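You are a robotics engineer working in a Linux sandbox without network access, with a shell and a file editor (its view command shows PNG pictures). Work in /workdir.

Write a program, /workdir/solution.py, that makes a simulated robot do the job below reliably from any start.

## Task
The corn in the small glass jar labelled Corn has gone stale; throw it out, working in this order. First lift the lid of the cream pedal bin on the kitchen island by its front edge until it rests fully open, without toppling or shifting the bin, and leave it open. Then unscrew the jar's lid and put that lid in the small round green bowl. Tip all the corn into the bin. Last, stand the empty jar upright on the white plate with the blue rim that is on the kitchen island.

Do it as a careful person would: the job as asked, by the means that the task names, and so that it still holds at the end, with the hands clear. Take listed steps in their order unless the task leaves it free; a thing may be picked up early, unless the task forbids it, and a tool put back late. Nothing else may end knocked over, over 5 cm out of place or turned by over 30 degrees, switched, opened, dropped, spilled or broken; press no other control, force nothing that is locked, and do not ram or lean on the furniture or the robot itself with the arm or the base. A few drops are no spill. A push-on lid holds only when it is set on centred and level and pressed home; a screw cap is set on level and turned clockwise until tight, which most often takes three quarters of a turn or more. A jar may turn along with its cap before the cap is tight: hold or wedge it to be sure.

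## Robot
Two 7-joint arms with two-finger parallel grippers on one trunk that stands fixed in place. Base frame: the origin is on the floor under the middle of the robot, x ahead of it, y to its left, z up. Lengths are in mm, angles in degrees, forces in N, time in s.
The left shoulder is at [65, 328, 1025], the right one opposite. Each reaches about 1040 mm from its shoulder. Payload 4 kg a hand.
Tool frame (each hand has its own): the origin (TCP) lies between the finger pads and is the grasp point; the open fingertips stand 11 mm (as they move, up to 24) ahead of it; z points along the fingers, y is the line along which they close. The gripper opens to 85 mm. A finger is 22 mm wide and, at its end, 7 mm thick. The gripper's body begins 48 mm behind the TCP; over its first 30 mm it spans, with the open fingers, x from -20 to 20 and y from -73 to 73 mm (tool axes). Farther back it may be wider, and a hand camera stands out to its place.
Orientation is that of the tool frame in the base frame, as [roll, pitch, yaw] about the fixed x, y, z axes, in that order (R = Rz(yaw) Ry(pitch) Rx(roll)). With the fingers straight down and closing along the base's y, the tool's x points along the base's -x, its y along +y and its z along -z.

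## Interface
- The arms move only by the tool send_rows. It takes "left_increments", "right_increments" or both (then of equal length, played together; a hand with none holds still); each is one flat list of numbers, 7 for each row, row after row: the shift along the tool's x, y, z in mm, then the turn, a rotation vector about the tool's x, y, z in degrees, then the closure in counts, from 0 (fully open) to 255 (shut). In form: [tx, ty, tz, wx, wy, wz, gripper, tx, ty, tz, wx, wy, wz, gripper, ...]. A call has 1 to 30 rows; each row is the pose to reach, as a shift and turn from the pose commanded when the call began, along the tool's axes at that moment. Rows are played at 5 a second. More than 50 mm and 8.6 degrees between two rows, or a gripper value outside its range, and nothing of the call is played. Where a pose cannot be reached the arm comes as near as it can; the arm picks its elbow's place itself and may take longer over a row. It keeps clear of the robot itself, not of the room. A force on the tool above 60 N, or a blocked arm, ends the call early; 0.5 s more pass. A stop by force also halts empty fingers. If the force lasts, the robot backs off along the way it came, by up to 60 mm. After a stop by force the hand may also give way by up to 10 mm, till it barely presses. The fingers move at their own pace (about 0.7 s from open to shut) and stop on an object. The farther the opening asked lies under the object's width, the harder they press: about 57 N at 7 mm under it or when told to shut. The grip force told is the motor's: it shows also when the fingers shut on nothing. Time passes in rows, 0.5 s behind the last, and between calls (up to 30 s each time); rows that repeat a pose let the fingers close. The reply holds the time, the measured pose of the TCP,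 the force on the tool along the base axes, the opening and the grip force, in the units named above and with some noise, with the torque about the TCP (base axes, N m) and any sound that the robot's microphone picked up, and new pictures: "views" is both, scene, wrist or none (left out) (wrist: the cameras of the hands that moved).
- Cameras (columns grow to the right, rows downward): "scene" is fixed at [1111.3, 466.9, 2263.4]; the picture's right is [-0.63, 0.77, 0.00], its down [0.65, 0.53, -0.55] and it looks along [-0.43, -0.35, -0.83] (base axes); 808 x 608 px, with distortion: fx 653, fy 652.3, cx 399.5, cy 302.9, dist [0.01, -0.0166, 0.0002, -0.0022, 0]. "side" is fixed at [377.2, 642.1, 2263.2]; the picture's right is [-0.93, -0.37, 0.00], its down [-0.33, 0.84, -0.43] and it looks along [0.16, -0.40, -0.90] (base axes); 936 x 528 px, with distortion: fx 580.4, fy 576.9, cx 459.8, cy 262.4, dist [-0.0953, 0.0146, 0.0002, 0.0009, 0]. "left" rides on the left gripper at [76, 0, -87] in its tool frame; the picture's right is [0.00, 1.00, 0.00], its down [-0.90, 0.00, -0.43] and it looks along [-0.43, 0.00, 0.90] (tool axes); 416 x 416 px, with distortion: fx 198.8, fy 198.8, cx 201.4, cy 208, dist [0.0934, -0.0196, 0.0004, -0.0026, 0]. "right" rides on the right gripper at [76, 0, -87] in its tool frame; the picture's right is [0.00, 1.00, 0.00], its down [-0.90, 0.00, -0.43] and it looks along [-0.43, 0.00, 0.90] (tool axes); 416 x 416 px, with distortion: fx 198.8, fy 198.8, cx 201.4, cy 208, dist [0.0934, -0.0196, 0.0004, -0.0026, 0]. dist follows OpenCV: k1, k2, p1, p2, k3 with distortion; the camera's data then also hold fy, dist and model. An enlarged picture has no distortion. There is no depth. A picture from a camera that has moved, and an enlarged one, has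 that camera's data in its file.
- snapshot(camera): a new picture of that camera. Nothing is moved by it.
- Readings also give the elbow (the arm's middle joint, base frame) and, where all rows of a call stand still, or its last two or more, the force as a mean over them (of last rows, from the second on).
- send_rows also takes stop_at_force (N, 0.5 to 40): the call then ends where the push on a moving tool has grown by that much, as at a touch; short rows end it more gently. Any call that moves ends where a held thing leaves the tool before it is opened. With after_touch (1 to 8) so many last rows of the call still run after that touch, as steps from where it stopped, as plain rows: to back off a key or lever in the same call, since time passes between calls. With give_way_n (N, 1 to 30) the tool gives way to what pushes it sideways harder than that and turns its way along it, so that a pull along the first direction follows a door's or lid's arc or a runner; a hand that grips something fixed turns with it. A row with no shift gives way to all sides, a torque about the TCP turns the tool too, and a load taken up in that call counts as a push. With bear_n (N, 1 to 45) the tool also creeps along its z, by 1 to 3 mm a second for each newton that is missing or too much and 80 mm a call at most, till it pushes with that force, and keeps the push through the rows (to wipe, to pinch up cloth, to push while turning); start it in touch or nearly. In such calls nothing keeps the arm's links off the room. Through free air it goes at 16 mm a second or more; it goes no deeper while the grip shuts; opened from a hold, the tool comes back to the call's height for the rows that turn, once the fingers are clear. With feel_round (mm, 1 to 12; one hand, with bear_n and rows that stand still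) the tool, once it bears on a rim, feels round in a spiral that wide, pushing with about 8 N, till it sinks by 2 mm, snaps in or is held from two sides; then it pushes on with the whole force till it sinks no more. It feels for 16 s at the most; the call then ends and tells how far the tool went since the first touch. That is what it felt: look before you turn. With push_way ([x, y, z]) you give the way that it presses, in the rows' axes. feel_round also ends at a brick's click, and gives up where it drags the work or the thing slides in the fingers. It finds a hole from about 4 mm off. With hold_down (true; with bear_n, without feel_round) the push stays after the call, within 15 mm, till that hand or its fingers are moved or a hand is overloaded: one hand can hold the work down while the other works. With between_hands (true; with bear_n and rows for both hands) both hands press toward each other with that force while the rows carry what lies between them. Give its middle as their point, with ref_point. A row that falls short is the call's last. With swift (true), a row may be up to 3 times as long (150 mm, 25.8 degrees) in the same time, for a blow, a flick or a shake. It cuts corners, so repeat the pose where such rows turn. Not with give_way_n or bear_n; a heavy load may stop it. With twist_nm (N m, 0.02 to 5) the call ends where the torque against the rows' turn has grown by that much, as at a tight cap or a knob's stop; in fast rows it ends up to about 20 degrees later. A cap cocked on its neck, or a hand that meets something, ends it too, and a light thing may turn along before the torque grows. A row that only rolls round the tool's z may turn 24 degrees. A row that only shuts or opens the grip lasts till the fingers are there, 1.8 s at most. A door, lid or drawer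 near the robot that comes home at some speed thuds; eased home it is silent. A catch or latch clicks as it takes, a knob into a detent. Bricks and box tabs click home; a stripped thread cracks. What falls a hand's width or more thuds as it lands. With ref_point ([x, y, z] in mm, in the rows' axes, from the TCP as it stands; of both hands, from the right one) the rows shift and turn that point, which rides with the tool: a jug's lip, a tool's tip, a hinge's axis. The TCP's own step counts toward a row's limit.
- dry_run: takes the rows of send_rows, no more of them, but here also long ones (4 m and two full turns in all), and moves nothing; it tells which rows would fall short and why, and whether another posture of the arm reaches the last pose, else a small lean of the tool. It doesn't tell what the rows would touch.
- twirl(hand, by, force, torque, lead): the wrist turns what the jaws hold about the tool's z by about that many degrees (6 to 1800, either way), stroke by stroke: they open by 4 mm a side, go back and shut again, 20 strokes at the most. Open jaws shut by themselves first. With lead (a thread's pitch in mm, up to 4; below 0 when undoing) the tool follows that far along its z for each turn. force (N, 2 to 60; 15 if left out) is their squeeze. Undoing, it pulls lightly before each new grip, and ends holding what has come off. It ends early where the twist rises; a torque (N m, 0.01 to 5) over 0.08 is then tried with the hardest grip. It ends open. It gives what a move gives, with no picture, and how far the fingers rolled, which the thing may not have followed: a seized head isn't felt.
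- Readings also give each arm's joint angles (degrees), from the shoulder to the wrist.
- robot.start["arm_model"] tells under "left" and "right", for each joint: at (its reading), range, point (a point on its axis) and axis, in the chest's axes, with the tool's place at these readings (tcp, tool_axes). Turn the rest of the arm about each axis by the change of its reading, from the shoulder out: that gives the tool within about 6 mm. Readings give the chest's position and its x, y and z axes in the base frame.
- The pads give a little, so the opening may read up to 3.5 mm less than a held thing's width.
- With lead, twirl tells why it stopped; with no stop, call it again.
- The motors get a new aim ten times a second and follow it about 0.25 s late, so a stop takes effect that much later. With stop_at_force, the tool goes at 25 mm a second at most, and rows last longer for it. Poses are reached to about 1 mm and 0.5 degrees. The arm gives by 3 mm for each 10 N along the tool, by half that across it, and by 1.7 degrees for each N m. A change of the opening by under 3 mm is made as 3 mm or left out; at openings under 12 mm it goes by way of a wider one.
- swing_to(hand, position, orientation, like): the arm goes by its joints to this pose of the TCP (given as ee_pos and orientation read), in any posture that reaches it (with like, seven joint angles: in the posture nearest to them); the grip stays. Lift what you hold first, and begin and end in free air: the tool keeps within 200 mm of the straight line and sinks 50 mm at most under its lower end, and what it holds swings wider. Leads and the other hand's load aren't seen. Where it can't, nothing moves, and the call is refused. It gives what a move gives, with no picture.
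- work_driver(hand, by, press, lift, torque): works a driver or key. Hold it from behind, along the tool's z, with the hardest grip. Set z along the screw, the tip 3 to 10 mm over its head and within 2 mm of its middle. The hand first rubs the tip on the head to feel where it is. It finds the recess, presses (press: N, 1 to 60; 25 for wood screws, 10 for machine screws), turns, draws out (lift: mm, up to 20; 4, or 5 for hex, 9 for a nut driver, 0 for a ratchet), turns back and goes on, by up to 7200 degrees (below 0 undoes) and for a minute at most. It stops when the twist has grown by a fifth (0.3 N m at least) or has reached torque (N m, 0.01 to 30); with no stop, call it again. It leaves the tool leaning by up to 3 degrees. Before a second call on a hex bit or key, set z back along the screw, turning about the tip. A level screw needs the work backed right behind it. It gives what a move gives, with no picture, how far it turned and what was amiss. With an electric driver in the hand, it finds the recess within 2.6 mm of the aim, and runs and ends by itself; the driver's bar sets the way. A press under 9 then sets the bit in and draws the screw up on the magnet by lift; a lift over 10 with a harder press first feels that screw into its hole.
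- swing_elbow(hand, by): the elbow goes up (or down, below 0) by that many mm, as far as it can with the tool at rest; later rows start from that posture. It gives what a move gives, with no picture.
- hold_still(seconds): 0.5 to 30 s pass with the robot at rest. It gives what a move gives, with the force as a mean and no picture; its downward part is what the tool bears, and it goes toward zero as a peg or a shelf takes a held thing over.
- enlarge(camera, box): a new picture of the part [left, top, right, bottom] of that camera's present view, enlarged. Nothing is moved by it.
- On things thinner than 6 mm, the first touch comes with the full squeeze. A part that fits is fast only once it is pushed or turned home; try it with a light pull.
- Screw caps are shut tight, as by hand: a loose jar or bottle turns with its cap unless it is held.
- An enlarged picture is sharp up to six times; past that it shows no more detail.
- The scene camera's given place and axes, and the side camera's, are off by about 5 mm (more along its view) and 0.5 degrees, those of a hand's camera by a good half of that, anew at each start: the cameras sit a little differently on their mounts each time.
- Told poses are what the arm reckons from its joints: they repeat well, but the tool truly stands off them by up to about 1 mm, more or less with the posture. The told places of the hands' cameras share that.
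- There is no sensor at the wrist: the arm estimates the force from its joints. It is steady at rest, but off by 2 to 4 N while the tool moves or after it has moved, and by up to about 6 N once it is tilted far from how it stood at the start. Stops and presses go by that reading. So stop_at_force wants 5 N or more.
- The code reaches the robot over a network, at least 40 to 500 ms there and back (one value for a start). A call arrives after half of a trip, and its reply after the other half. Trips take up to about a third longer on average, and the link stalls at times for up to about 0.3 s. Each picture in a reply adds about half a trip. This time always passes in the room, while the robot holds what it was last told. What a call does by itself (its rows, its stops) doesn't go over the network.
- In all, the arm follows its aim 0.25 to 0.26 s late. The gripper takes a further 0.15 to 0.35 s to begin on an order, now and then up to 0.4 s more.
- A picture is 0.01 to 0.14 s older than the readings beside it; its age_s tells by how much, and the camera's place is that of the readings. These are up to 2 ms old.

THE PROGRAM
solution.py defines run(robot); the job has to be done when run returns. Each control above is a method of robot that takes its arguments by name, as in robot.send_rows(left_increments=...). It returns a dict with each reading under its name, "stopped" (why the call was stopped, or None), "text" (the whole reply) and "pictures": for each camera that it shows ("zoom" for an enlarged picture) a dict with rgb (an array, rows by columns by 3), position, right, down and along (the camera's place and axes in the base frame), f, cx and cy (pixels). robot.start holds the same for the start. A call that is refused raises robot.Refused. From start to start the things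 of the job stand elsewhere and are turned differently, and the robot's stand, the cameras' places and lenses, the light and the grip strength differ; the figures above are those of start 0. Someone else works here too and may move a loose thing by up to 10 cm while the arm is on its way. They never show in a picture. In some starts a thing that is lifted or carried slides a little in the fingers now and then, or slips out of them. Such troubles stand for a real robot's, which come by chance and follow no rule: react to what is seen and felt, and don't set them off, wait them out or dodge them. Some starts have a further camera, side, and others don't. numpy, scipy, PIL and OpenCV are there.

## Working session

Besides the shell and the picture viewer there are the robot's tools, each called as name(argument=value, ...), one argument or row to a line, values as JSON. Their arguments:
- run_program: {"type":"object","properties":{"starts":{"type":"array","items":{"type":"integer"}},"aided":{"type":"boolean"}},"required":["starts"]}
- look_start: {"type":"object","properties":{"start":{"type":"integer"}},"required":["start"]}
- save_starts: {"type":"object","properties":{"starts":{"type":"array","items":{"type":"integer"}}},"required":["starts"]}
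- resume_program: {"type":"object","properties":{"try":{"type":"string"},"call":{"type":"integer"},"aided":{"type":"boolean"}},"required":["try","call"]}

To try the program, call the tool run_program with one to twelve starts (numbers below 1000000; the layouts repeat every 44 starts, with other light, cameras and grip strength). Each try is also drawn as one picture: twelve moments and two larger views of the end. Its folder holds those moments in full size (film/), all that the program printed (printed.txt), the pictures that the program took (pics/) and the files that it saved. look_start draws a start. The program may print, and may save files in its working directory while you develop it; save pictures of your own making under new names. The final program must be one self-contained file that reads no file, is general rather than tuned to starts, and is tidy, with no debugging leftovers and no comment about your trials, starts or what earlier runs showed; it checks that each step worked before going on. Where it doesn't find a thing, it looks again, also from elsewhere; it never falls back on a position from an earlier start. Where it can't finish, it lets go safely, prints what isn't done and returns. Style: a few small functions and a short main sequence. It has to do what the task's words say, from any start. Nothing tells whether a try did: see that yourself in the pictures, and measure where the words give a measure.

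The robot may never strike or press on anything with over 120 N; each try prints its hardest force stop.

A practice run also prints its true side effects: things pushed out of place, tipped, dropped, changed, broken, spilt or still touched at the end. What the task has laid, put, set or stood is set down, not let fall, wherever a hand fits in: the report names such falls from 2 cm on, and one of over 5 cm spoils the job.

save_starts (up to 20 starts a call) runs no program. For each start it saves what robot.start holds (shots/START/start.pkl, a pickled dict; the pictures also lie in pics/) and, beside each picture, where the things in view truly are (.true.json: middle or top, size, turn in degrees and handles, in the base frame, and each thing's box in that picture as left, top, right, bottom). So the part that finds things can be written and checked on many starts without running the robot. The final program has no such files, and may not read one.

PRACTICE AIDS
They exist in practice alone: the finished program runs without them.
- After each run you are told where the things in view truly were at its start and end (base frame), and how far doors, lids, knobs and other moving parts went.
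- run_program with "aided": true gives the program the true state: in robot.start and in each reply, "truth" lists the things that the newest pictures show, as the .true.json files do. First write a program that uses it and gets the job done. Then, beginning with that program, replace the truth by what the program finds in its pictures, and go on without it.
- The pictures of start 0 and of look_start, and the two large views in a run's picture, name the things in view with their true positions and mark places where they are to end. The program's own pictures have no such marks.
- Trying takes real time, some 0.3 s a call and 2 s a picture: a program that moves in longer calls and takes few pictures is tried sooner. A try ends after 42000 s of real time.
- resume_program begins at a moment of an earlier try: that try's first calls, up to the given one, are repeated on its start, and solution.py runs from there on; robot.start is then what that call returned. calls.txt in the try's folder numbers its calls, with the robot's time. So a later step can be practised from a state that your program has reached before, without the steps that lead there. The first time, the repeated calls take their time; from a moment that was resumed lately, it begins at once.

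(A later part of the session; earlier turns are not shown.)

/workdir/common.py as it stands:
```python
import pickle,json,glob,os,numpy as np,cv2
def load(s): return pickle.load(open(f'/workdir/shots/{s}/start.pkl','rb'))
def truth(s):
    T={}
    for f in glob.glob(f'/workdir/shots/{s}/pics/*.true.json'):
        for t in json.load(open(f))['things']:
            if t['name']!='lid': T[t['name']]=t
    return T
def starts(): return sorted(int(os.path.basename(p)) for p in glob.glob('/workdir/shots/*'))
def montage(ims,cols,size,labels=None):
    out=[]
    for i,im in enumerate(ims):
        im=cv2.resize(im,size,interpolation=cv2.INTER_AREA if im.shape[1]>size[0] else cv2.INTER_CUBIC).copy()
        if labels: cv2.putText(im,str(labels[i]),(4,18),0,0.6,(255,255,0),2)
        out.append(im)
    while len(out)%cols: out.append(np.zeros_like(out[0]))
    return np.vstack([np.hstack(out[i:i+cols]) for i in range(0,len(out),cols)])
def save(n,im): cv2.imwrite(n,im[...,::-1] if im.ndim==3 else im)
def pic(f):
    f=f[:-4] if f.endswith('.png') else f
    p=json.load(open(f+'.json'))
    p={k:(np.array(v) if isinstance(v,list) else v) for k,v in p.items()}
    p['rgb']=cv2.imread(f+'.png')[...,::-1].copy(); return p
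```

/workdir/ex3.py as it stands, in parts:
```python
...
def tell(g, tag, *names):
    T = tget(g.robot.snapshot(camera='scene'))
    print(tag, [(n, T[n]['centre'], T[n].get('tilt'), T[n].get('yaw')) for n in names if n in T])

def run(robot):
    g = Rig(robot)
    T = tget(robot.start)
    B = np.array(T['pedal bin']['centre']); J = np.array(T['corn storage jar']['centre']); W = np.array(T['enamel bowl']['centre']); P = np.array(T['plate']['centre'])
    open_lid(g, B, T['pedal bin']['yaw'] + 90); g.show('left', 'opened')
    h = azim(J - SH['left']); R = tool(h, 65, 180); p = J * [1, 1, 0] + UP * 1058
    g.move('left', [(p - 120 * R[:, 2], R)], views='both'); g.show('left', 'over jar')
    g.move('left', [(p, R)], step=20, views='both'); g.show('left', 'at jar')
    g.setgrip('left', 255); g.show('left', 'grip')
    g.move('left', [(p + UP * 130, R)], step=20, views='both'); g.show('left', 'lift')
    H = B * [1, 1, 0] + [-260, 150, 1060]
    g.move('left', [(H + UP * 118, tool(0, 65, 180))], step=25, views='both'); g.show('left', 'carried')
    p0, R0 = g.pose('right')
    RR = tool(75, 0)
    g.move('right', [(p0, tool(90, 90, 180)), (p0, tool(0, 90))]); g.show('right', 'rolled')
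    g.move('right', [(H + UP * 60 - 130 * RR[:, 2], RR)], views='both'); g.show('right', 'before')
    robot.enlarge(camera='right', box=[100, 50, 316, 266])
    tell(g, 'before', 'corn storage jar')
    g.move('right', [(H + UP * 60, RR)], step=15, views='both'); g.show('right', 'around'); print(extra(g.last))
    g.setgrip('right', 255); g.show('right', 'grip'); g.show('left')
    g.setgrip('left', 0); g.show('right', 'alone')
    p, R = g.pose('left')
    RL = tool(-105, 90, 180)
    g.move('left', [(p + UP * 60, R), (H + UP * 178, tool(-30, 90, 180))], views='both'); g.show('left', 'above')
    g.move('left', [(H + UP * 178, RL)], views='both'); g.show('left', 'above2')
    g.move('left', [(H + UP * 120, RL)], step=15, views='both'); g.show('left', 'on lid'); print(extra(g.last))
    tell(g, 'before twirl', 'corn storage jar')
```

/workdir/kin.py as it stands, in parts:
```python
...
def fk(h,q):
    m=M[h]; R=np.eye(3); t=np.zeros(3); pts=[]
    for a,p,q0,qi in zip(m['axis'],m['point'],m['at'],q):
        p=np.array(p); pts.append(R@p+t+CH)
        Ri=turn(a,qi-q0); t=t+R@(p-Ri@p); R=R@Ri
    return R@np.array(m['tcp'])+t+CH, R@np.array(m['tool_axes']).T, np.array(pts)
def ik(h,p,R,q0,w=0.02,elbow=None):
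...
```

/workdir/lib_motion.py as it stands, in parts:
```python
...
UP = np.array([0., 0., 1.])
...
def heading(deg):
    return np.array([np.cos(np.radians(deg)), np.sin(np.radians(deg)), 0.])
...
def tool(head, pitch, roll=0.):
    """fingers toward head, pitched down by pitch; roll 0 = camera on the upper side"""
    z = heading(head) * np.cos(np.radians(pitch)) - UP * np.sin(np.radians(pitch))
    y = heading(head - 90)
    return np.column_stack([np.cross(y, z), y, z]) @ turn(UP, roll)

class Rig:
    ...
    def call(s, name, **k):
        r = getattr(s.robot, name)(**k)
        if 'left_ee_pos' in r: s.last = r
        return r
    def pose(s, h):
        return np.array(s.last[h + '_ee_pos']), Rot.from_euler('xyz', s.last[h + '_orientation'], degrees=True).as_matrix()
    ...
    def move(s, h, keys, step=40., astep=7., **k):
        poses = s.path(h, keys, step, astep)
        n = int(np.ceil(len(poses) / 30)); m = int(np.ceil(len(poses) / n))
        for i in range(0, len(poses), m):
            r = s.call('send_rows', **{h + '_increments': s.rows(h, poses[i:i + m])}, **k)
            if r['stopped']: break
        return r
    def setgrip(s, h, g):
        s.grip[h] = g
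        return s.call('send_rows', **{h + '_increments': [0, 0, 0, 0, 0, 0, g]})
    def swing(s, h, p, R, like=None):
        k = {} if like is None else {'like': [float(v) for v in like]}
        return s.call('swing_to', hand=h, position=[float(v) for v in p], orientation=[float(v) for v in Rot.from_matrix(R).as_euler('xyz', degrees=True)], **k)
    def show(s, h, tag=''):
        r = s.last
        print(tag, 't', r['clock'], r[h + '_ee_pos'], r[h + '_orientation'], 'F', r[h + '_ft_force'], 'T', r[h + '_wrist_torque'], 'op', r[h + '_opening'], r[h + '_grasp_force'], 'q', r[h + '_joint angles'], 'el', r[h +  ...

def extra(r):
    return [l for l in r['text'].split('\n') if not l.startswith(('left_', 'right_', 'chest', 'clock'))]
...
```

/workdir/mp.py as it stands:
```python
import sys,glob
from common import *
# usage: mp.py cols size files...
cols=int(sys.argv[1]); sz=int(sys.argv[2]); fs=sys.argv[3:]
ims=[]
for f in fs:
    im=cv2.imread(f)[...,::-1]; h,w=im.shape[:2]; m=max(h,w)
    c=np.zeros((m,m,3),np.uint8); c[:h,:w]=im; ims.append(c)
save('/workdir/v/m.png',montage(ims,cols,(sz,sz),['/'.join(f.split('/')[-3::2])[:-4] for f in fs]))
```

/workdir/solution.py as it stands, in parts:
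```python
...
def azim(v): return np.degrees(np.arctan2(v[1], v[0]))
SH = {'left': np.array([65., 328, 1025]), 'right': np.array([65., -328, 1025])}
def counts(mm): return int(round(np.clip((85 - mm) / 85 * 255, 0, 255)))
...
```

run_program(
  starts=[1],
  aided=true,
)

```text
start 1: the program ran to its end; ended at 48 s after 20 calls; force stops 0; side effects: island bowl tipped; island corn/cap on the floor; island corn broken; spilled 44 ml or g; island bowl was pushed out of place; island corn/cap was dropped, not set down; picture: runs/007_start1/film.png
truly, at the start (base frame, mm): pedal bin lid middle [699.0, 176.0, 1303.0], turned to -0.0 degrees (shut 0.0, open 94.0); corn storage jar middle [689.0, 569.0, 999.0], turned -55.0 degrees; enamel bowl middle [523.0, 375.0, 961.0], turned -34.0 degrees; pedal bin middle [700.0, 177.0, 1112.0], turned -45.0 degrees; plate middle [963.0, -119.0, 949.0], turned 66.0 degrees; lid middle [700.0, 445.0, 1052.0], turned -55.0 degrees; red peas storage jar middle [700.0, 445.0, 999.0], turned -55.0 degrees; pedal middle [594.0, 71.0, 979.0], turned to -0.0 degrees (shut 0.0, open 6.0); lid middle [689.0, 569.0, 1052.0], turned -55.0 degrees
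truly, at the end (base frame, mm): 
truly, parts that move: pedal bin lid turns from 0 (shut) to 94 (open) degrees: -0 at the start, -0 to 94 on the way, 94 at the end; pedal turns from 0 (shut) to 6 (open) degrees: -0 at the start, -0 to -0 on the way, -0 at the end
0.12, 0.4, -0.03] op 63.6 52.0 q [137.2, -49.5, 90.3, 37.8, 72.2, 97.5, 159.6] el [299.9, 536.0, 1303.1] 
carried t 28.5 [439.4, 328.4, 1178.7] [-179.9, 25.0, 180.0] F [0.0, 0.5, -1.4] T [-0.05, 0.37, -0.06] op 63.6 51.8 q [104.1, -36.7, 49.7, 96.6, 47.7, 90.7, 131.4] el [127.9, 567.9, 1365.0] 
rolled t 31.4 [373.0, -334.1, 1128.3] [-180.0, 0.1, -119.1] F [-0.1, 0.0, 1.8] T [-0.06, -0.03, 0.06] op 85.2 0.1 q [126.8, -52.0, 51.0, 92.8, 43.7, 117.6, 175.3] el [262.9, -587.9, 1288.2] 
before t 37.1 [406.3, 201.3, 1119.9] [87.4, -90.0, 167.7] F [-0.8, 0.7, -0.4] T [-0.07, 0.15, -0.11] op 85.2 0.2 q [171.2, -75.8, 84.9, 124.1, -10.1, -40.4, 84.1] el [463.1, -380.7, 1134.1] 
before [('corn storage jar', [440.0, 328.0, 1119.0], 1, -76.0)]
around t 39.4 [414.8, 235.7, 1119.9] [-108.5, -90.0, 3.7] F [0.3, 0.0, -2.9] T [0.42, -0.04, 0.0] op 85.2 0.0 q [175.4, -71.5, 90.7, 118.6, -4.0, -38.3, 75.0] el [457.0, -350.0, 1164.1] 
['right hand out of reach, approached as far as the arm can: row 3 (row 3: joint 1 at its end (1 is at the shoulder); short by 7.0 mm and 0.0 degrees)', "right joints allow a turn about the tool's z of: [260.0, -110.0]"]
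grip t 41.4 [415.1, 235.7, 1119.6] [76.8, -90.0, 178.4] F [0.4, 0.0, -2.9] T [0.42, -0.03, 0.01] op 0.0 42.6 q [175.4, -71.6, 90.7, 118.6, -4.0, -38.3, 75.0] el [457.0, -350.0, 1164.1] 
 t 41.4 [439.8, 328.5, 1178.8] [-179.9, 25.0, 180.0] F [-0.1, 2.4, -3.0] T [-0.36, 0.38, -0.17] op 63.6 51.8 q [104.1, -36.7, 49.7, 96.6, 47.7, 90.7, 131.4] el [127.9, 567.9, 1365.0] 
alone t 42.8 [415.0, 235.7, 1119.7] [75.6, -90.0, 179.6] F [0.3, 0.0, -2.9] T [0.42, -0.04, 0.0] op 0.0 42.4 q [175.4, -71.6, 90.7, 118.6, -4.0, -38.3, 75.0] el [457.0, -350.0, 1164.1] 
above t 45.1 [440.0, 326.6, 1237.4] [179.8, 2.0, 151.9] F [-0.8, 1.1, -0.6] T [-0.19, 0.0, 0.03] op 85.2 0.0 q [130.3, -30.7, 80.1, 61.3, 35.7, 117.3, 175.6] el [203.9, 483.0, 1390.0] 
above2 t 46.1 [439.4, 325.7, 1236.4] [179.7, 2.1, 151.4] F [-0.1, 0.4, -0.2] T [-0.11, 0.1, 0.04] op 85.2 0.2 q [130.1, -30.8, 79.7, 61.8, 35.7, 117.1, 175.7] el [203.0, 484.0, 1389.9] 
on lid t 47.2 [439.1, 326.2, 1233.8] [179.7, 2.1, 150.2] F [-0.5, 0.4, -0.5] T [-0.08, 0.01, 0.16] op 85.2 0.0 q [130.2, -32.0, 77.5, 62.5, 37.1, 117.5, 175.2] el [209.2, 489.9, 1385.0] 
['left hand out of reach, approached as far as the arm can: row 1 (row 1: joint 6, 7 at its end (1 is at the shoulder); short by 3.0 mm and 6.0 degrees)', "left joints allow a turn about the tool's z of: [0.0, -360.0]"]
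before twirl []
```

```bash
cd /workdir; head -c 1500 runs/007_start1/printed.txt; ls runs/007_start1/pics | tr '\n' ' '; python3 mp.py 3 600 $(ls runs/007_start1/pics/*left.png | sed -n '2,4p') $(ls runs/007_start1/pics/*right.png | sed -n '2,3p') runs/007_start1/pics/*zoom.png
```

```text
opened t 15.4 [409.7, 306.8, 1399.1] [128.2, 90.0, 138.1] F [-1.4, -1.3, 1.3] T [-0.35, 0.88, 0.2] op 0.0 42.9 q [79.1, -33.0, 6.4, 118.9, 93.0, 83.5, 93.9] el [22.0, 555.2, 1378.1] 
over jar t 18.3 [641.5, 550.9, 1166.5] [-179.8, 24.8, -158.8] F [-2.2, -0.7, -0.3] T [0.01, 0.02, -0.05] op 85.2 0.1 q [124.9, -47.7, 84.3, 58.4, 67.8, 93.5, 148.7] el [245.0, 575.2, 1312.0] 
at jar t 20.4 [689.0, 570.1, 1058.9] [179.6, 25.3, -158.9] F [-1.3, 0.1, -0.2] T [-0.04, 0.14, -0.03] op 85.2 0.6 q [125.9, -56.6, 89.7, 65.7, 74.2, 83.0, 144.2] el [273.9, 605.0, 1261.9] 
grip t 22.6 [688.9, 569.9, 1059.3] [179.6, 25.3, -158.9] F [-1.1, 0.6, 0.0] T [-0.06, 0.16, -0.13] op 63.6 51.8 q [125.9, -56.6, 89.7, 65.8, 74.3, 82.9, 144.2] el [272.9, 605.1, 1262.0] 
lift t 24.7 [688.7, 568.4, 1187.4] [179.9, 25.0, -158.8] F [1.0, 2.0, -3.1] T [-0.12, 0.4, -0.03] op 63.6 52.0 q [137.2, -49.5, 90.3, 37.8, 72.2, 97.5, 159.6] el [299.9, 536.0, 1303.1] 
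carried t 28.5 [439.4, 328.4, 1178.7] [-179.9, 25.0, 180.0] F [0.0, 0.5, -1.4] T [-0.05, 0.37, -0.06] op 63.6 51.8 q [104.1, -36.7, 49.7, 96.6, 47.7, 90.7, 131.4] el [127.9, 567.9, 1365.0] 
rolled t 31.4 [373.0, -334.1, 1128.3] [-180.0, 0.1, -119.1] F [-0.1, 0.0, 1.8] T [-0.06, -0.03, 0.06] op 85.2 0.1 q [126.8, -52.0, 51.0, 92.8, 43.7, 117.6, 175.3] el [262.9, -587.9, 1288.2] 
before t 37.1 [406.3, 201.3, 1119.9] [87.4, -90.0, 167.7] F [-0.8, 0.7, -0.4] T [-0.07, 0.15, -0.11] op 85.2 0.2 q [171.2, -75.8, 84.9, 124.1, -10.1, -40.4, 84.1] el [463.1, -380.7, 000_left.json 000_left.png 000_right.json 000_right.png 000_scene.json 000_scene.png 000_side.json 000_side.png 007_left.json 007_left.png 007_scene.json 007_scene.png 008_left.json 008_left.png 008_scene.json 008_scene.png 010_left.json 010_left.png 010_scene.json 010_scene.png 011_left.json 011_left.png 011_scene.json 011_scene.png 013_right.json 013_right.png 013_scene.json 013_scene.png 014_zoom.json 014_zoom.png 015_scene.json 015_scene.png 016_right.json 016_right.png 016_scene.json 016_scene.png 019_left.json 019_left.png 019_scene.json 019_scene.png 020_left.json 020_left.png 020_scene.json 020_scene.png 021_left.json 021_left.png 021_scene.json 021_scene.png 022_scene.json 022_scene.png 
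```

View /workdir/v/m.png

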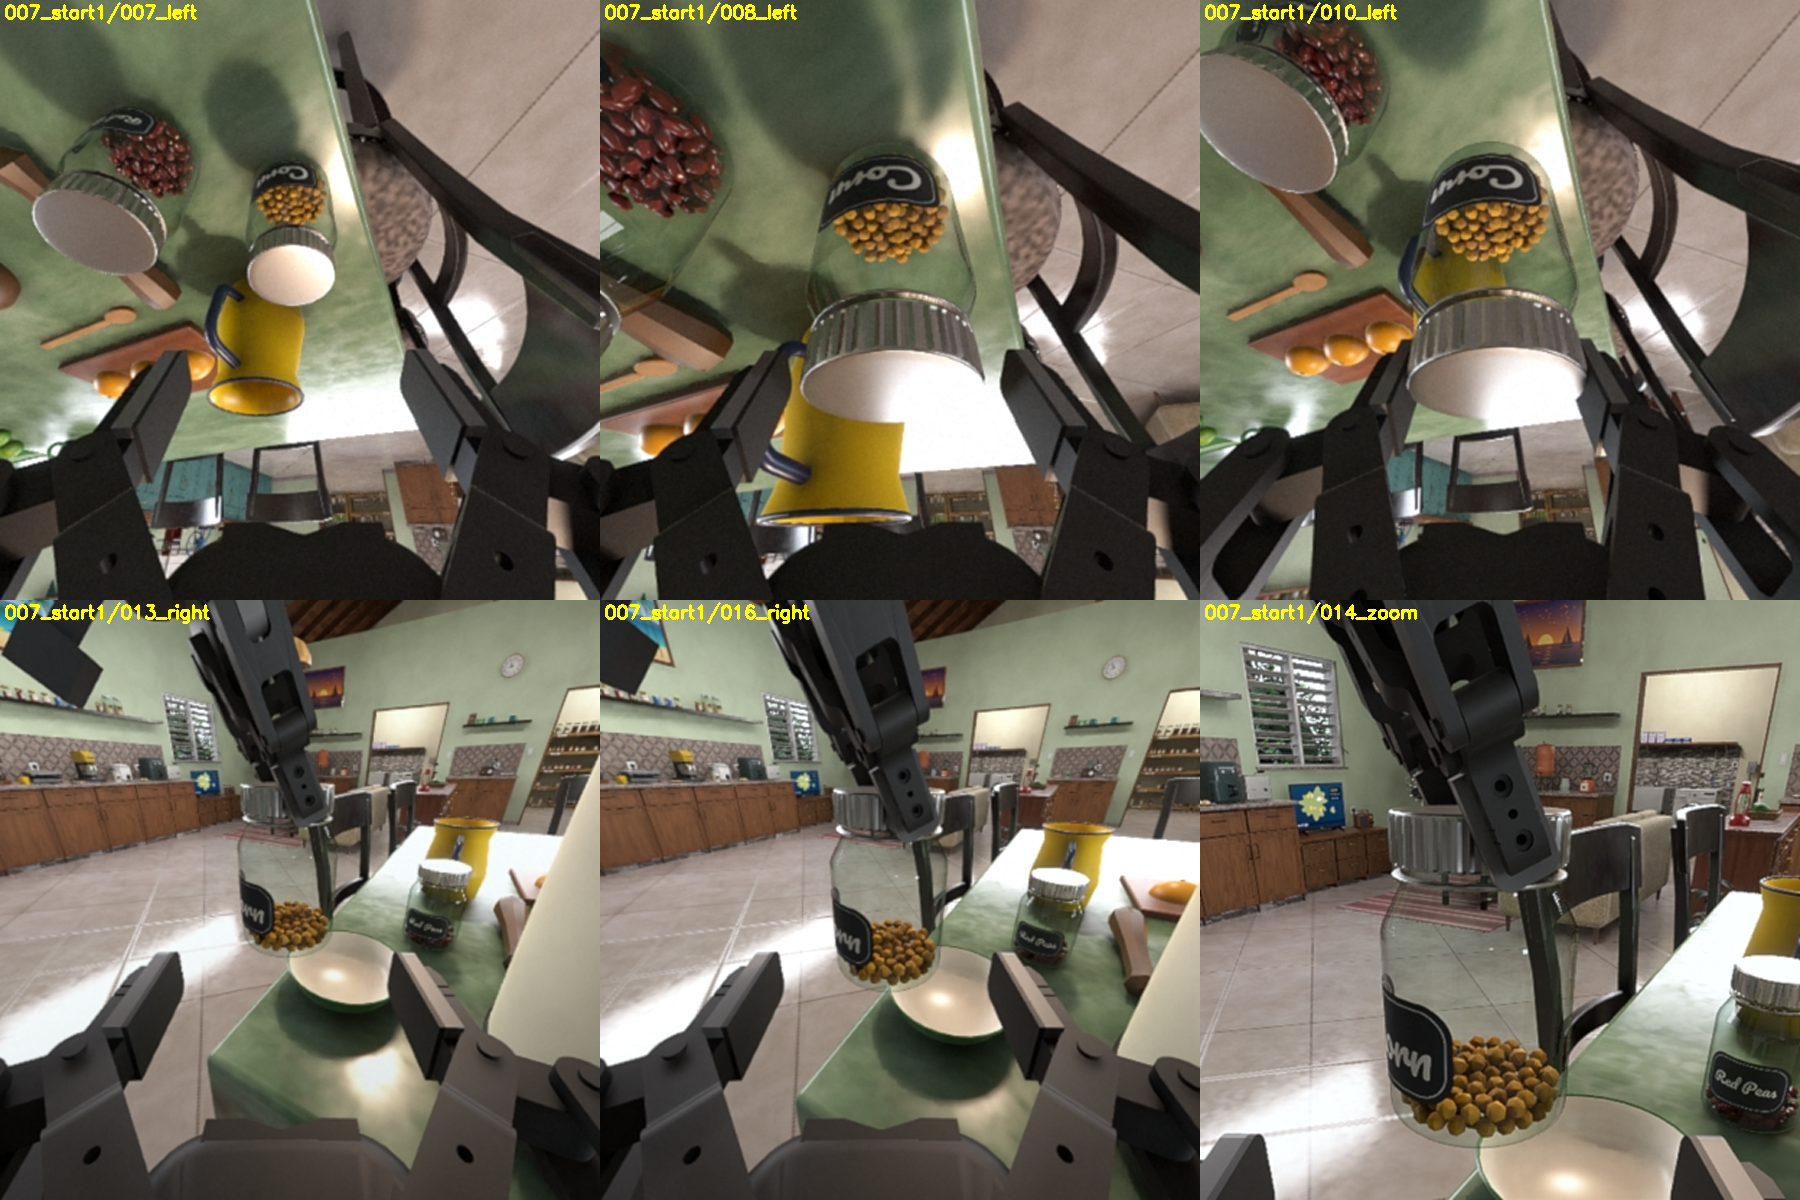

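```bash
cd /workdir; cat > k2.py <<'E'
from kin import *
np.set_printoptions(precision=0,suppress=True,linewidth=200)
def follow(h,q,keys):
    p0,R0,_=fk(h,q)
    for name,p,R in keys:
        p=np.array(p,float);w=Rot.from_matrix(R0.T@R).as_rotvec();n=int(max(np.linalg.norm(p-p0)/40,np.linalg.norm(w)/.15))+1;E=0
        for k in range(1,n+1):
            q,e=ik(h,p0+(p-p0)*k/n,R0@Rot.from_rotvec(w*k/n).as_matrix(),q);E=max(E,e)
        p0,R0=p,R; pts=fk(h,q)[2]
        print('  ',name,q,round(E,1),'el',pts[3],'wr',pts[5])
    return q
if __name__=='__main__':
  H=np.array([380,330,1070.]);RR=tool(75,0)
  for q0 in([50,36,0,125,0,-70,90],[50,36,0,125,0,-70,-90],[50,36,0,125,150,70,-90],[50,36,0,125,-150,70,90]):
    q,e=ik('right',H-130*RR[:,2],RR,np.array(q0,float));print(q0,q,e,fk('right',q)[2][3])
    for B,P in(((665,283),(923,-39)),((665,-71),(908,-362))):
      B=np.array(B+(1385,));P=np.array(P+(1007,));S=np.array([65,-328,0])
      a=np.degrees(np.arctan2(*(B-S)[1::-1]));b=np.degrees(np.arctan2(*(P-S)[1::-1]))
      follow('right',q,[('H',H,RR),('up',[380,330,1400],RR),('bin',B,tool(a,0)),('r90',B,tool(a,0,-90)),('r180',B,tool(a,0,-179)),('r90',B,tool(a,0,-90)),('bin',B,tool(a,0)),('pl',P+[-20,0,350],tool(b,0)),('pl',P,tool(b,0))])
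    break
E
python3 k2.py
```

```text
[50, 36, 0, 125, 0, -70, 90] [ 21.  41. -39. 131.  23. -67.  17.] 0.01456637105933203 [ 319. -240. 1344.]
   H [ 32.  48. -38. 108.  18. -53.  17.] 0.0 el [ 328. -172. 1308.] wr [ 300.   31. 1070.]
   up [ 21.  25. -56.  77.  18.  -2.   3.] 0.0 el [ 225. -274. 1408.] wr [ 300.   31. 1400.]
   bin [44. 34. -2. 53.  6.  2. -5.] 0.0 el [ 234. -167. 1372.] wr [ 448.   62. 1385.]
   r90 [41. 35. -8. 53. 50.  4. 45.] 0.0 el [ 243. -176. 1371.] wr [ 448.   62. 1385.]
   r180 [ 35.  36. -23.  53.  80.   8. 112.] 0.0 el [ 266. -193. 1366.] wr [ 448.   62. 1385.]
   r90 [42. 35. -8. 53. 47.  3. 48.] 0.0 el [ 242. -175. 1371.] wr [ 448.   62. 1385.]
   bin [45. 34. -1. 53.  2.  2. -2.] 0.0 el [ 233. -167. 1372.] wr [ 448.   62. 1385.]
   pl [20. 40.  1. 49.  2.  1. -3.] 0.0 el [ 314. -245. 1349.] wr [ 610. -138. 1357.]
   pl [ 20.  62.   3.  71.   0. -43.  -2.] 0.0 el [ 411. -209. 1222.] wr [ 630. -138. 1007.]
   H [ 32.  48. -38. 108.  18. -53.  17.] 0.0 el [ 328. -172. 1308.] wr [ 300.   31. 1070.]
   up [ 21.  25. -56.  77.  18.  -2.   3.] 0.0 el [ 225. -274. 1408.] wr [ 300.   31. 1400.]
   bin [  2.   7. -23.  95. -12. -11.  14.] 0.0 el [ 106. -334. 1443.] wr [ 381. -193. 1385.]
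   r90 [ 23.   5.  -0.  95.   1. -11.  89.] 0.0 el [  99. -320. 1444.] wr [ 381. -193. 1385.]
   r180 [ 42.   5.  21.  96.  12. -11. 165.] 0.0 el [  94. -307. 1444.] wr [ 381. -193. 1385.]
   r90 [ 23.   5.  -0.  95.   1. -11.  89.] 0.0 el [  99. -320. 1444.] wr [ 381. -193. 1385.]
   bin [  2.   7. -24.  95. -12. -11.  15.] 0.0 el [ 106. -335. 1443.] wr [ 381. -193. 1385.]
   pl [ -5.  30.  -5.  67. -14.  -6.  16.] 0.0 el [ 266. -353. 1391.] wr [ 579. -350. 1357.]
   pl [ -9.  57. -12.  86.   0. -53.  10.] 0.0 el [ 408. -392. 1253.] wr [ 599. -350. 1007.]
```

```bash
cd /workdir; python3 - <<'E'
s=open('ex3.py').read()
i=s.index("    H = B * [1, 1, 0]")
s=s[:i].replace(", views='both'","")+'''    H = np.array([380., 330, 1010])
    g.move('left', [(H + UP * 178, tool(0, 65, 180)), (H + UP * 118, tool(0, 65, 180))], step=25); g.show('left', 'carried')
    RR = tool(75, 0)
    g.swing('right', H + UP * 62 - 200 * RR[:, 2], RR, like=[30, 41, -20, 131, 15, -67, 17]); g.show('right', 'before')
    g.move('right', [(H + UP * 62 - 100 * RR[:, 2], RR)], views='both')
    tell(g, 'before', 'corn storage jar')
    g.move('right', [(H + UP * 62, RR)], step=15, views='both'); g.show('right', 'around'); print(extra(g.last))
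    g.setgrip('right', 255); g.show('right', 'grip'); g.show('left')
    if g.last['right_opening'] < 60: return
    g.setgrip('left', 0); g.show('right', 'alone')
    p, R = g.pose('left')
    RL = tool(-10, 90, 180)
    g.move('left', [(p + UP * 50, R), (H + UP * 168, RL)], views='both'); g.show('left', 'above')
    g.move('left', [(H + UP * 120, RL)], step=15, views='both'); g.show('left', 'on lid'); print(extra(g.last))
    robot.enlarge(camera='scene', box=[250, 100, 550, 325])
    robot.snapshot(camera='right')
    tell(g, 'before twirl', 'corn storage jar')
'''
open('ex3.py','w').write(s)
E
cat lib_motion.py ex3.py > solution.py
```

```text
(no output)
```

run_program(
  starts=[1],
  aided=true,
)

```text
start 1: the program ran to its end; ended at 51 s after 20 calls; force stops 0; side effects: island corn is still touched; picture: runs/008_start1/film.png
truly, at the start (base frame, mm): pedal bin lid middle [699.0, 176.0, 1303.0], turned to -0.0 degrees (shut 0.0, open 94.0); corn storage jar middle [689.0, 569.0, 999.0], turned -55.0 degrees; enamel bowl middle [523.0, 375.0, 961.0], turned -34.0 degrees; pedal bin middle [700.0, 177.0, 1112.0], turned -45.0 degrees; plate middle [963.0, -119.0, 949.0], turned 66.0 degrees; lid middle [700.0, 445.0, 1052.0], turned -55.0 degrees; red peas storage jar middle [700.0, 445.0, 999.0], turned -55.0 degrees; pedal middle [594.0, 71.0, 979.0], turned to -0.0 degrees (shut 0.0, open 6.0); lid middle [689.0, 569.0, 1052.0], turned -55.0 degrees
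truly, at the end (base frame, mm): pedal bin lid middle [805.0, 281.0, 1414.0], turned to 94.0 degrees (shut 0.0, open 94.0); corn storage jar middle [381.0, 331.0, 1067.0], turned -76.0 degrees; enamel bowl middle [523.0, 375.0, 961.0], turned -34.0 degrees; pedal bin middle [700.0, 177.0, 1112.0], turned -45.0 degrees; plate middle [963.0, -119.0, 949.0], turned 66.0 degrees; lid middle [381.0, 331.0, 1121.0], turned -76.0 degrees; lid middle [700.0, 445.0, 1052.0], turned -55.0 degrees; pedal middle [594.0, 71.0, 979.0], turned to -0.0 degrees (shut 0.0, open 6.0); red peas storage jar middle [700.0, 445.0, 999.0], turned -55.0 degrees
truly, parts that move: pedal bin lid turns from 0 (shut) to 94 (open) degrees: -0 at the start, -0 to 94 on the way, 94 at the end; pedal turns from 0 (shut) to 6 (open) degrees: -0 at the start, -0 to -0 on the way, -0 at the end
058.3] [180.0, 24.9, -158.9] F [-1.2, 1.4, -1.2] T [-0.14, 0.04, -0.13] op 85.2 0.2 q [126.0, -56.7, 89.8, 65.4, 73.7, 83.1, 144.6] el [274.0, 605.0, 1261.0] 
grip t 22.5 [688.7, 568.7, 1058.5] [179.9, 24.9, -159.0] F [-1.3, 1.4, -0.8] T [-0.2, 0.0, -0.16] op 63.6 52.1 q [126.0, -56.7, 89.8, 65.4, 73.8, 83.1, 144.6] el [274.0, 605.0, 1261.0] 
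lift t 24.6 [688.8, 569.5, 1187.8] [179.9, 24.8, -159.0] F [1.3, 2.3, -3.3] T [-0.14, 0.42, -0.03] op 63.6 52.3 q [137.4, -49.5, 90.6, 37.0, 72.0, 97.7, 160.2] el [301.0, 534.9, 1303.0] 
carried t 29.1 [381.7, 328.8, 1126.7] [179.9, 25.2, -179.9] F [0.6, -1.0, -2.5] T [0.14, 0.42, 0.09] op 63.6 52.1 q [95.3, -39.7, 39.9, 111.8, 45.9, 86.1, 122.9] el [90.8, 593.8, 1350.9] 
before t 39.1 [327.5, 136.8, 1071.9] [-119.5, -90.0, 14.2] F [0.4, -0.1, -2.3] T [0.29, 0.01, 0.0] op 85.2 0.1 q [19.4, 35.8, -30.2, 142.0, 29.6, -76.3, 12.0] el [292.0, -255.1, 1367.9] 
before [('corn storage jar', [383.0, 329.0, 1068.0], 0, -76.0)]
around t 43.0 [379.9, 329.7, 1072.1] [-120.3, -89.7, 15.5] F [0.4, 0.9, -0.5] T [0.08, 0.13, -0.18] op 85.2 0.0 q [35.4, 45.6, -31.2, 108.1, 19.2, -54.2, 10.9] el [307.2, -161.9, 1321.3] 
["right joints allow a turn about the tool's z of: [350.0, -250.0]"]
grip t 45.2 [380.8, 328.3, 1072.3] [-118.0, -89.7, 12.7] F [3.0, -1.6, -0.7] T [0.13, 0.23, -0.02] op 75.6 51.7 q [35.5, 45.5, -31.1, 108.3, 18.6, -54.5, 11.1] el [306.1, -162.0, 1322.2] 
 t 45.2 [381.0, 329.2, 1126.6] [179.7, 25.0, 180.0] F [-2.0, 2.3, -2.9] T [-0.03, 0.43, -0.11] op 63.6 51.9 q [95.3, -39.6, 40.0, 111.7, 45.8, 86.4, 123.1] el [91.0, 593.0, 1352.0] 
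alone t 46.7 [380.1, 329.6, 1071.9] [-125.4, -89.7, 20.3] F [0.7, 0.4, -0.6] T [0.13, 0.13, 0.16] op 75.6 52.2 q [35.6, 45.6, -31.1, 108.1, 18.6, -54.4, 11.1] el [305.9, -161.1, 1321.9] 
above t 48.6 [380.5, 329.6, 1178.0] [179.7, 0.0, 170.1] F [-0.3, -1.2, -0.5] T [0.16, -0.02, 0.08] op 85.2 0.0 q [116.6, -34.7, 64.3, 82.6, 33.5, 110.7, 145.9] el [173.0, 536.1, 1374.1] 
on lid t 50.4 [379.6, 329.4, 1130.1] [-180.0, -0.2, 170.2] F [0.4, 0.6, 0.1] T [-0.09, 0.1, 0.17] op 85.2 0.1 q [115.1, -37.7, 64.7, 91.7, 34.5, 103.9, 143.1] el [174.9, 554.9, 1361.1] 
["left joints allow a turn about the tool's z of: [50.0, -360.0]"]
before twirl [('corn storage jar', [381.0, 331.0, 1067.0], 0, -76.0)]
```

```bash
cd /workdir; python3 - <<'E'
s=open('ex3.py').read()
s=s[:s.index("def run(robot)")]
open('ex_base.py','w').write(s)
E
cat > ex4.py <<'E'
def run(robot):
    g = Rig(robot); g.grip['right'] = 255
    g.call('hold_still', seconds=0.5)
    B = np.array([700., 177, 0]); W = np.array([523., 375, 0]); P = np.array([963., -119, 0])
    for k in range(4):
        r = g.call('twirl', hand='left', by=-360, force=40, torque=3, lead=-3); g.show('left', 'twirl'); g.show('right'); print(extra(r))
        T = robot.snapshot(camera='right')['truth']; print([(t['name'], t['centre'], t['yaw'], t['tilt']) for t in T if t['name'] in ('lid', 'corn storage jar')])
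        if r['left_opening'] < 66: break
E
cat lib_motion.py ex_base.py ex4.py > solution.py; tail -5 runs/008_start1/calls.txt; python3 mp.py 2 700 runs/008_start1/pics/*zoom.png $(ls runs/008_start1/pics/*right.png | tail -1) $(ls runs/008_start1/pics/*left.png | tail -2)
```

```text
16 48.6 s send_rows
17 50.4 s send_rows
18 50.8 s enlarge
19 51.0 s snapshot
20 51.3 s snapshot
```

resume_program(
  try="008_start1",
  call=20,
  aided=true,
)

```text
start 1: the program ran to its end; ended at 66 s after 3 calls; force stops 0; side effects: island corn is still touched; island corn/cap is still touched; picture: runs/009_start1/film.png
truly, at the start (base frame, mm): pedal bin lid middle [699.0, 176.0, 1303.0], turned to -0.0 degrees (shut 0.0, open 94.0); corn storage jar middle [689.0, 569.0, 999.0], turned -55.0 degrees; enamel bowl middle [523.0, 375.0, 961.0], turned -34.0 degrees; pedal bin middle [700.0, 177.0, 1112.0], turned -45.0 degrees; plate middle [963.0, -119.0, 949.0], turned 66.0 degrees; lid middle [700.0, 445.0, 1052.0], turned -55.0 degrees; red peas storage jar middle [700.0, 445.0, 999.0], turned -55.0 degrees; pedal middle [594.0, 71.0, 979.0], turned to -0.0 degrees (shut 0.0, open 6.0); lid middle [689.0, 569.0, 1052.0], turned -55.0 degrees
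truly, at the end (base frame, mm): pedal bin lid middle [805.0, 281.0, 1414.0], turned to 94.0 degrees (shut 0.0, open 94.0); corn storage jar middle [381.0, 330.0, 1067.0], turned -76.0 degrees; enamel bowl middle [523.0, 375.0, 961.0], turned -34.0 degrees; pedal bin middle [700.0, 177.0, 1112.0], turned -45.0 degrees; plate middle [963.0, -119.0, 949.0], turned 66.0 degrees; lid middle [381.0, 331.0, 1128.0], turned -126.0 degrees; lid middle [700.0, 445.0, 1052.0], turned -55.0 degrees; pedal middle [594.0, 71.0, 979.0], turned to -0.0 degrees (shut 0.0, open 6.0); red peas storage jar middle [700.0, 445.0, 999.0], turned -55.0 degrees
truly, parts that move: pedal bin lid turns from 0 (shut) to 94 (open) degrees: -0 at the start, -0 to 94 on the way, 94 at the end; pedal turns from 0 (shut) to 6 (open) degrees: -0 at the start, -0 to -0 on the way, -0 at the end
twirl t 65.3 [379.9, 331.6, 1138.6] [179.8, -0.1, 119.9] F [-0.3, 1.6, -1.1] T [-0.25, 0.18, -0.08] op 64.8 52.4 q [60.0, -1.5, 59.7, 90.3, 1.5, 90.2, -120.3] el [65.0, 338.9, 1446.1] it has come off its thread and is still held
 t 65.3 [380.1, 329.1, 1071.6] [-123.9, -89.7, 18.8] F [-0.4, 0.1, -0.6] T [0.02, 0.12, -0.22] op 75.6 51.7 q [35.6, 45.6, -31.1, 108.2, 18.7, -54.5, 11.2] el [306.2, -161.0, 1322.0] it has come off its thread and is still held
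['fingers rolled: -310.0', 'strokes: 2', 'stopped: it has come off its thread and is still held']
[('corn storage jar', [381.0, 330.0, 1067.0], -76.0, 0), ('lid', [381.0, 331.0, 1128.0], -126.0, 0), ('lid', [700.0, 445.0, 1052.0], -55.0, 0)]
```

View /workdir/v/m.png

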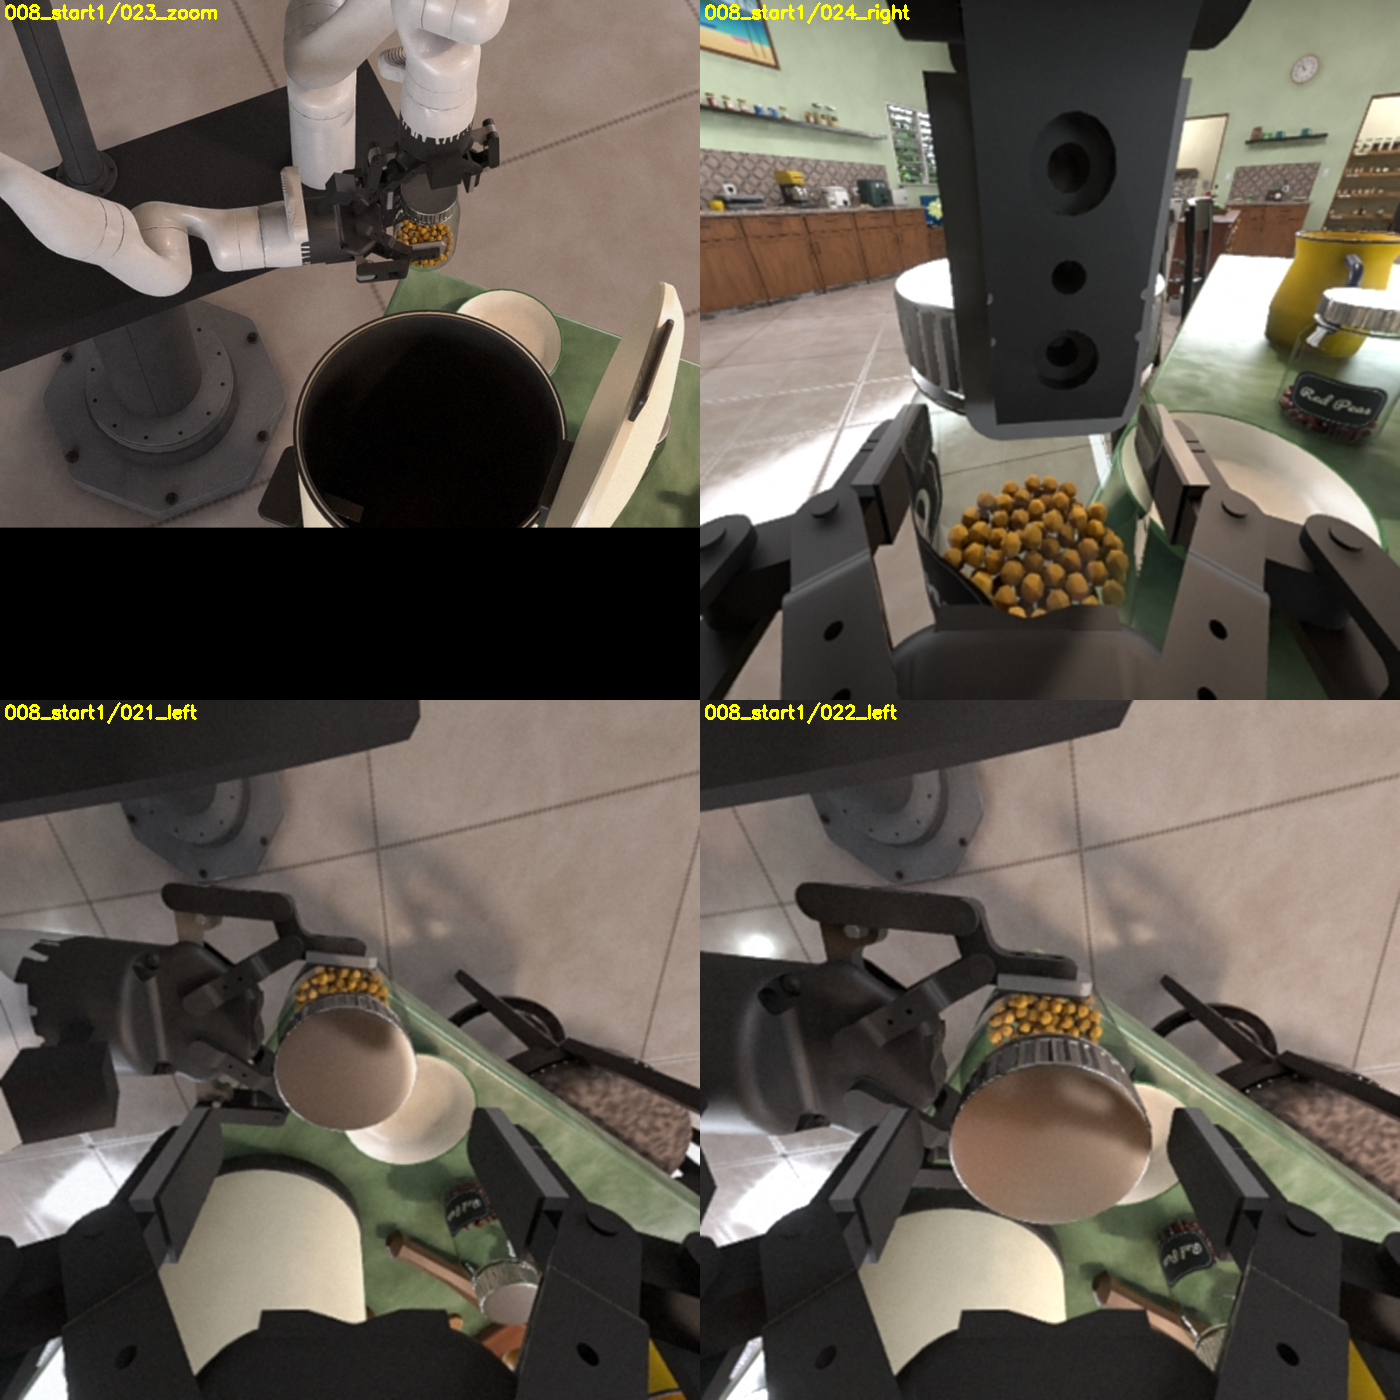

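```bash
cd /workdir; cat > ex5.py <<'E'
def run(robot):
    g = Rig(robot); g.grip['right'] = 255; g.grip['left'] = 255
    g.call('hold_still', seconds=0.5)
    B = np.array([700., 177, 0]); W = np.array([523., 375, 0]); P = np.array([963., -119, 0])
    p, R = g.pose('left')
    g.move('left', [(p + UP * 45, R)], step=15, stop_at_force=12); g.show('left', 'lid up')
    q, Q = g.pose('right')
    a = azim(B - SH['right'])
    g.move('right', [(q - 200 * Q[:, 2], Q), (B - 260 * heading(a) + UP * 1400, tool(a, 0))], step=30); g.show('right', 'wait')
    R = tool(120, 90)
    g.move('left', [(W - 76 * R[:, 0] + UP * 1120, R)], views='wrist'); g.show('left', 'look')
    g.move('left', [(W + UP * 1020, R)], views='wrist'); g.show('left', 'over')
    g.move('left', [(W + UP * 985, R)], step=15)
    r = g.move('left', [(W + UP * 950, R)], step=3, stop_at_force=6, views='wrist'); g.show('left', 'down'); print(extra(r))
    T = robot.snapshot(camera='left')['truth']; print([(t['name'], t['centre'], t.get('tilt')) for t in T if t['name'] in ('lid', 'enamel bowl')])
    r = g.setgrip('left', counts(74)); g.show('left', 'open'); print(extra(r))
    p, R = g.pose('left')
    r = g.move('left', [(p + UP * 120, R)], step=20, views='wrist')
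    T = r['truth']; print([(t['name'], t['centre'], t.get('tilt')) for t in T if t['name'] in ('lid', 'enamel bowl')])
    g.move('left', [(np.array([330, 450, 1150]), R)])
    def pour(roll):
        R = tool(a, 0, roll)
        return B - 10 * heading(45) + UP * 1385 - 58 * R[:, 0] * [1, 1, 0], R
    g.move('right', [pour(0)], step=30, views='both'); g.show('right', 'over bin')
    for r0, r1 in ((0, 70), (70, 110), (110, 140), (140, 180)):
        r = g.move('right', [pour(-x) for x in np.linspace(r0, r1, 11)[1:]], astep=8, views='both'); g.show('right', f'roll {r1}'); print(extra(r))
    r = g.move('right', [pour(-x) for x in np.linspace(180, 0, 25)[1:]], astep=8, views='both'); g.show('right', 'back'); print(extra(r))
    b = azim(P - SH['right']); R = tool(b, 0)
    g.move('right', [(P - 120 * R[:, 2] + UP * 1385, R), (P - 120 * R[:, 2] + UP * 1100, R)], step=30, views='both'); g.show('right', 'look')
    g.move('right', [(P + UP * 1030, R)], step=20, views='both'); g.show('right', 'over plate')
    r = g.move('right', [(P + UP * 995, R)], step=3, stop_at_force=6, views='both'); g.show('right', 'down'); print(extra(r))
    T = r['truth']; print([(t['name'], t['centre'], t.get('tilt')) for t in T if t['name'] in ('corn storage jar', 'plate')])
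    g.setgrip('right', 0)
    p, R = g.pose('right')
    r = g.move('right', [(p - 70 * R[:, 2] + UP * 10, R), (p - 150 * R[:, 2] + UP * 100, R)], step=15, views='both')
    T = r['truth']; print([(t['name'], t['centre'], t.get('tilt')) for t in T if t['name'] in ('corn storage jar', 'plate')])
E
cat lib_motion.py ex_base.py ex5.py > solution.py; tail -3 runs/009_start1/calls.txt
```

```text
21 52.6 s hold_still
22 65.3 s twirl
23 65.5 s snapshot
```

resume_program(
  try="009_start1",
  call=23,
  aided=true,
)

```text
start 1: the program ran to its end; ended at 127 s after 22 calls; force stops 0; side effects: none; picture: runs/010_start1/film.png
truly, at the start (base frame, mm): pedal bin lid middle [699.0, 176.0, 1303.0], turned to -0.0 degrees (shut 0.0, open 94.0); corn storage jar middle [689.0, 569.0, 999.0], turned -55.0 degrees; enamel bowl middle [523.0, 375.0, 961.0], turned -34.0 degrees; pedal bin middle [700.0, 177.0, 1112.0], turned -45.0 degrees; plate middle [963.0, -119.0, 949.0], turned 66.0 degrees; lid middle [700.0, 445.0, 1052.0], turned -55.0 degrees; red peas storage jar middle [700.0, 445.0, 999.0], turned -55.0 degrees; pedal middle [594.0, 71.0, 979.0], turned to -0.0 degrees (shut 0.0, open 6.0); lid middle [689.0, 569.0, 1052.0], turned -55.0 degrees
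truly, at the end (base frame, mm): pedal bin lid middle [805.0, 281.0, 1414.0], turned to 94.0 degrees (shut 0.0, open 94.0); corn storage jar middle [965.0, -120.0, 1003.0], turned -138.0 degrees; enamel bowl middle [523.0, 376.0, 961.0], turned -34.0 degrees; pedal bin middle [700.0, 177.0, 1112.0], turned -45.0 degrees; plate middle [963.0, -119.0, 949.0], turned 66.0 degrees; lid middle [524.0, 375.0, 953.0], turned -126.0 degrees; pedal middle [594.0, 71.0, 979.0], turned to -0.0 degrees (shut 0.0, open 6.0); nutmeg grater middle [1075.0, 71.0, 948.0], turned 143.0 degrees; lid middle [700.0, 445.0, 1052.0], turned -55.0 degrees; red peas storage jar middle [700.0, 445.0, 999.0], turned -55.0 degrees; wooden mortar middle [940.0, 233.0, 993.0], turned 135.0 degrees
truly, parts that move: pedal bin lid turns from 0 (shut) to 94 (open) degrees: -0 at the start, -0 to 94 on the way, 94 at the end; pedal turns from 0 (shut) to 6 (open) degrees: -0 at the start, -0 to -0 on the way, -0 at the end
 [34.3, 26.0, -6.3, 67.5, -25.3, -3.9, 27.9] el [215.0, -231.1, 1403.0] 
roll 70 t 95.8 [726.5, 127.3, 1384.5] [90.0, -19.9, 128.6] F [1.3, 0.4, -6.4] T [0.29, -0.19, 0.0] op 75.6 51.5 q [21.3, 27.6, -18.4, 66.4, 16.9, -2.8, 61.7] el [241.9, -265.0, 1399.0] 
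["right joints allow a turn about the tool's z of: [360.0, -190.0]"]
roll 110 t 99.4 [727.4, 128.4, 1384.6] [90.0, 19.8, 128.6] F [1.5, -0.4, -5.3] T [0.14, -0.23, 0.12] op 75.6 51.3 q [23.2, 27.4, -15.1, 66.2, 36.9, -3.2, 79.9] el [239.2, -259.0, 1398.8] 
["right joints allow a turn about the tool's z of: [360.0, -150.0]"]
roll 140 t 102.3 [715.5, 141.4, 1385.3] [89.8, 50.0, 128.4] F [2.0, 0.1, -4.7] T [0.28, -0.27, 0.13] op 75.6 51.7 q [31.9, 26.1, -3.3, 67.2, 48.1, -5.0, 93.5] el [220.0, -237.0, 1403.1] 
["right joints allow a turn about the tool's z of: [360.0, -120.0]"]
roll 180 t 105.2 [692.7, 169.4, 1384.7] [-119.2, 89.6, -80.9] F [2.0, -1.0, -5.0] T [0.12, -0.45, 0.18] op 75.6 51.8 q [46.3, 25.7, 14.0, 67.9, 54.7, -5.6, 119.8] el [191.1, -201.0, 1403.1] 
["right joints allow a turn about the tool's z of: [360.0, -170.0]"]
back t 110.9 [693.0, 170.0, 1384.8] [164.0, -90.0, 54.8] F [0.9, -0.5, -4.9] T [0.18, -0.2, -0.01] op 75.6 52.0 q [33.8, 26.1, -7.1, 67.3, -24.3, -3.6, 27.4] el [216.0, -232.0, 1403.1] 
["right joints allow a turn about the tool's z of: [350.0, -350.0]"]
look t 116.2 [844.2, -145.6, 1100.4] [-66.4, -89.8, -100.8] F [0.9, -0.7, -5.5] T [0.07, -0.5, 0.2] op 75.6 51.3 q [-0.7, 45.5, -22.7, 94.6, -3.6, -48.7, 18.2] el [358.1, -338.9, 1322.1] 
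over plate t 118.6 [962.7, -119.1, 1028.6] [-102.3, -89.8, -64.4] F [0.9, -0.6, -7.0] T [0.19, -0.67, 0.26] op 75.6 50.9 q [3.8, 63.8, -20.2, 66.0, 0.3, -38.2, 17.5] el [436.0, -311.1, 1212.2] 
down t 121.5 [964.0, -119.6, 1010.0] [-164.6, -89.2, -2.2] F [1.7, -0.8, -4.4] T [0.01, -0.52, 0.22] op 75.6 51.8 q [4.0, 65.3, -19.9, 65.6, 0.7, -38.7, 17.2] el [441.0, -309.0, 1202.9] stopped in row 10 (right hand): the force on the tool changed by as much as was asked; the commanded pose now lies on the row's line, as far along as the tool got
["right joints allow a turn about the tool's z of: [340.0, -350.0]", "stopped in row 10 (right hand): the force on the tool changed by as much as was asked; the commanded pose now lies on the row's line, as far along as the tool got"]
[('corn storage jar', [965.0, -120.0, 1006.0], 0), ('plate', [963.0, -119.0, 949.0], 0)]
[('corn storage jar', [965.0, -120.0, 1003.0], 0), ('plate', [963.0, -119.0, 949.0], 0)]
```

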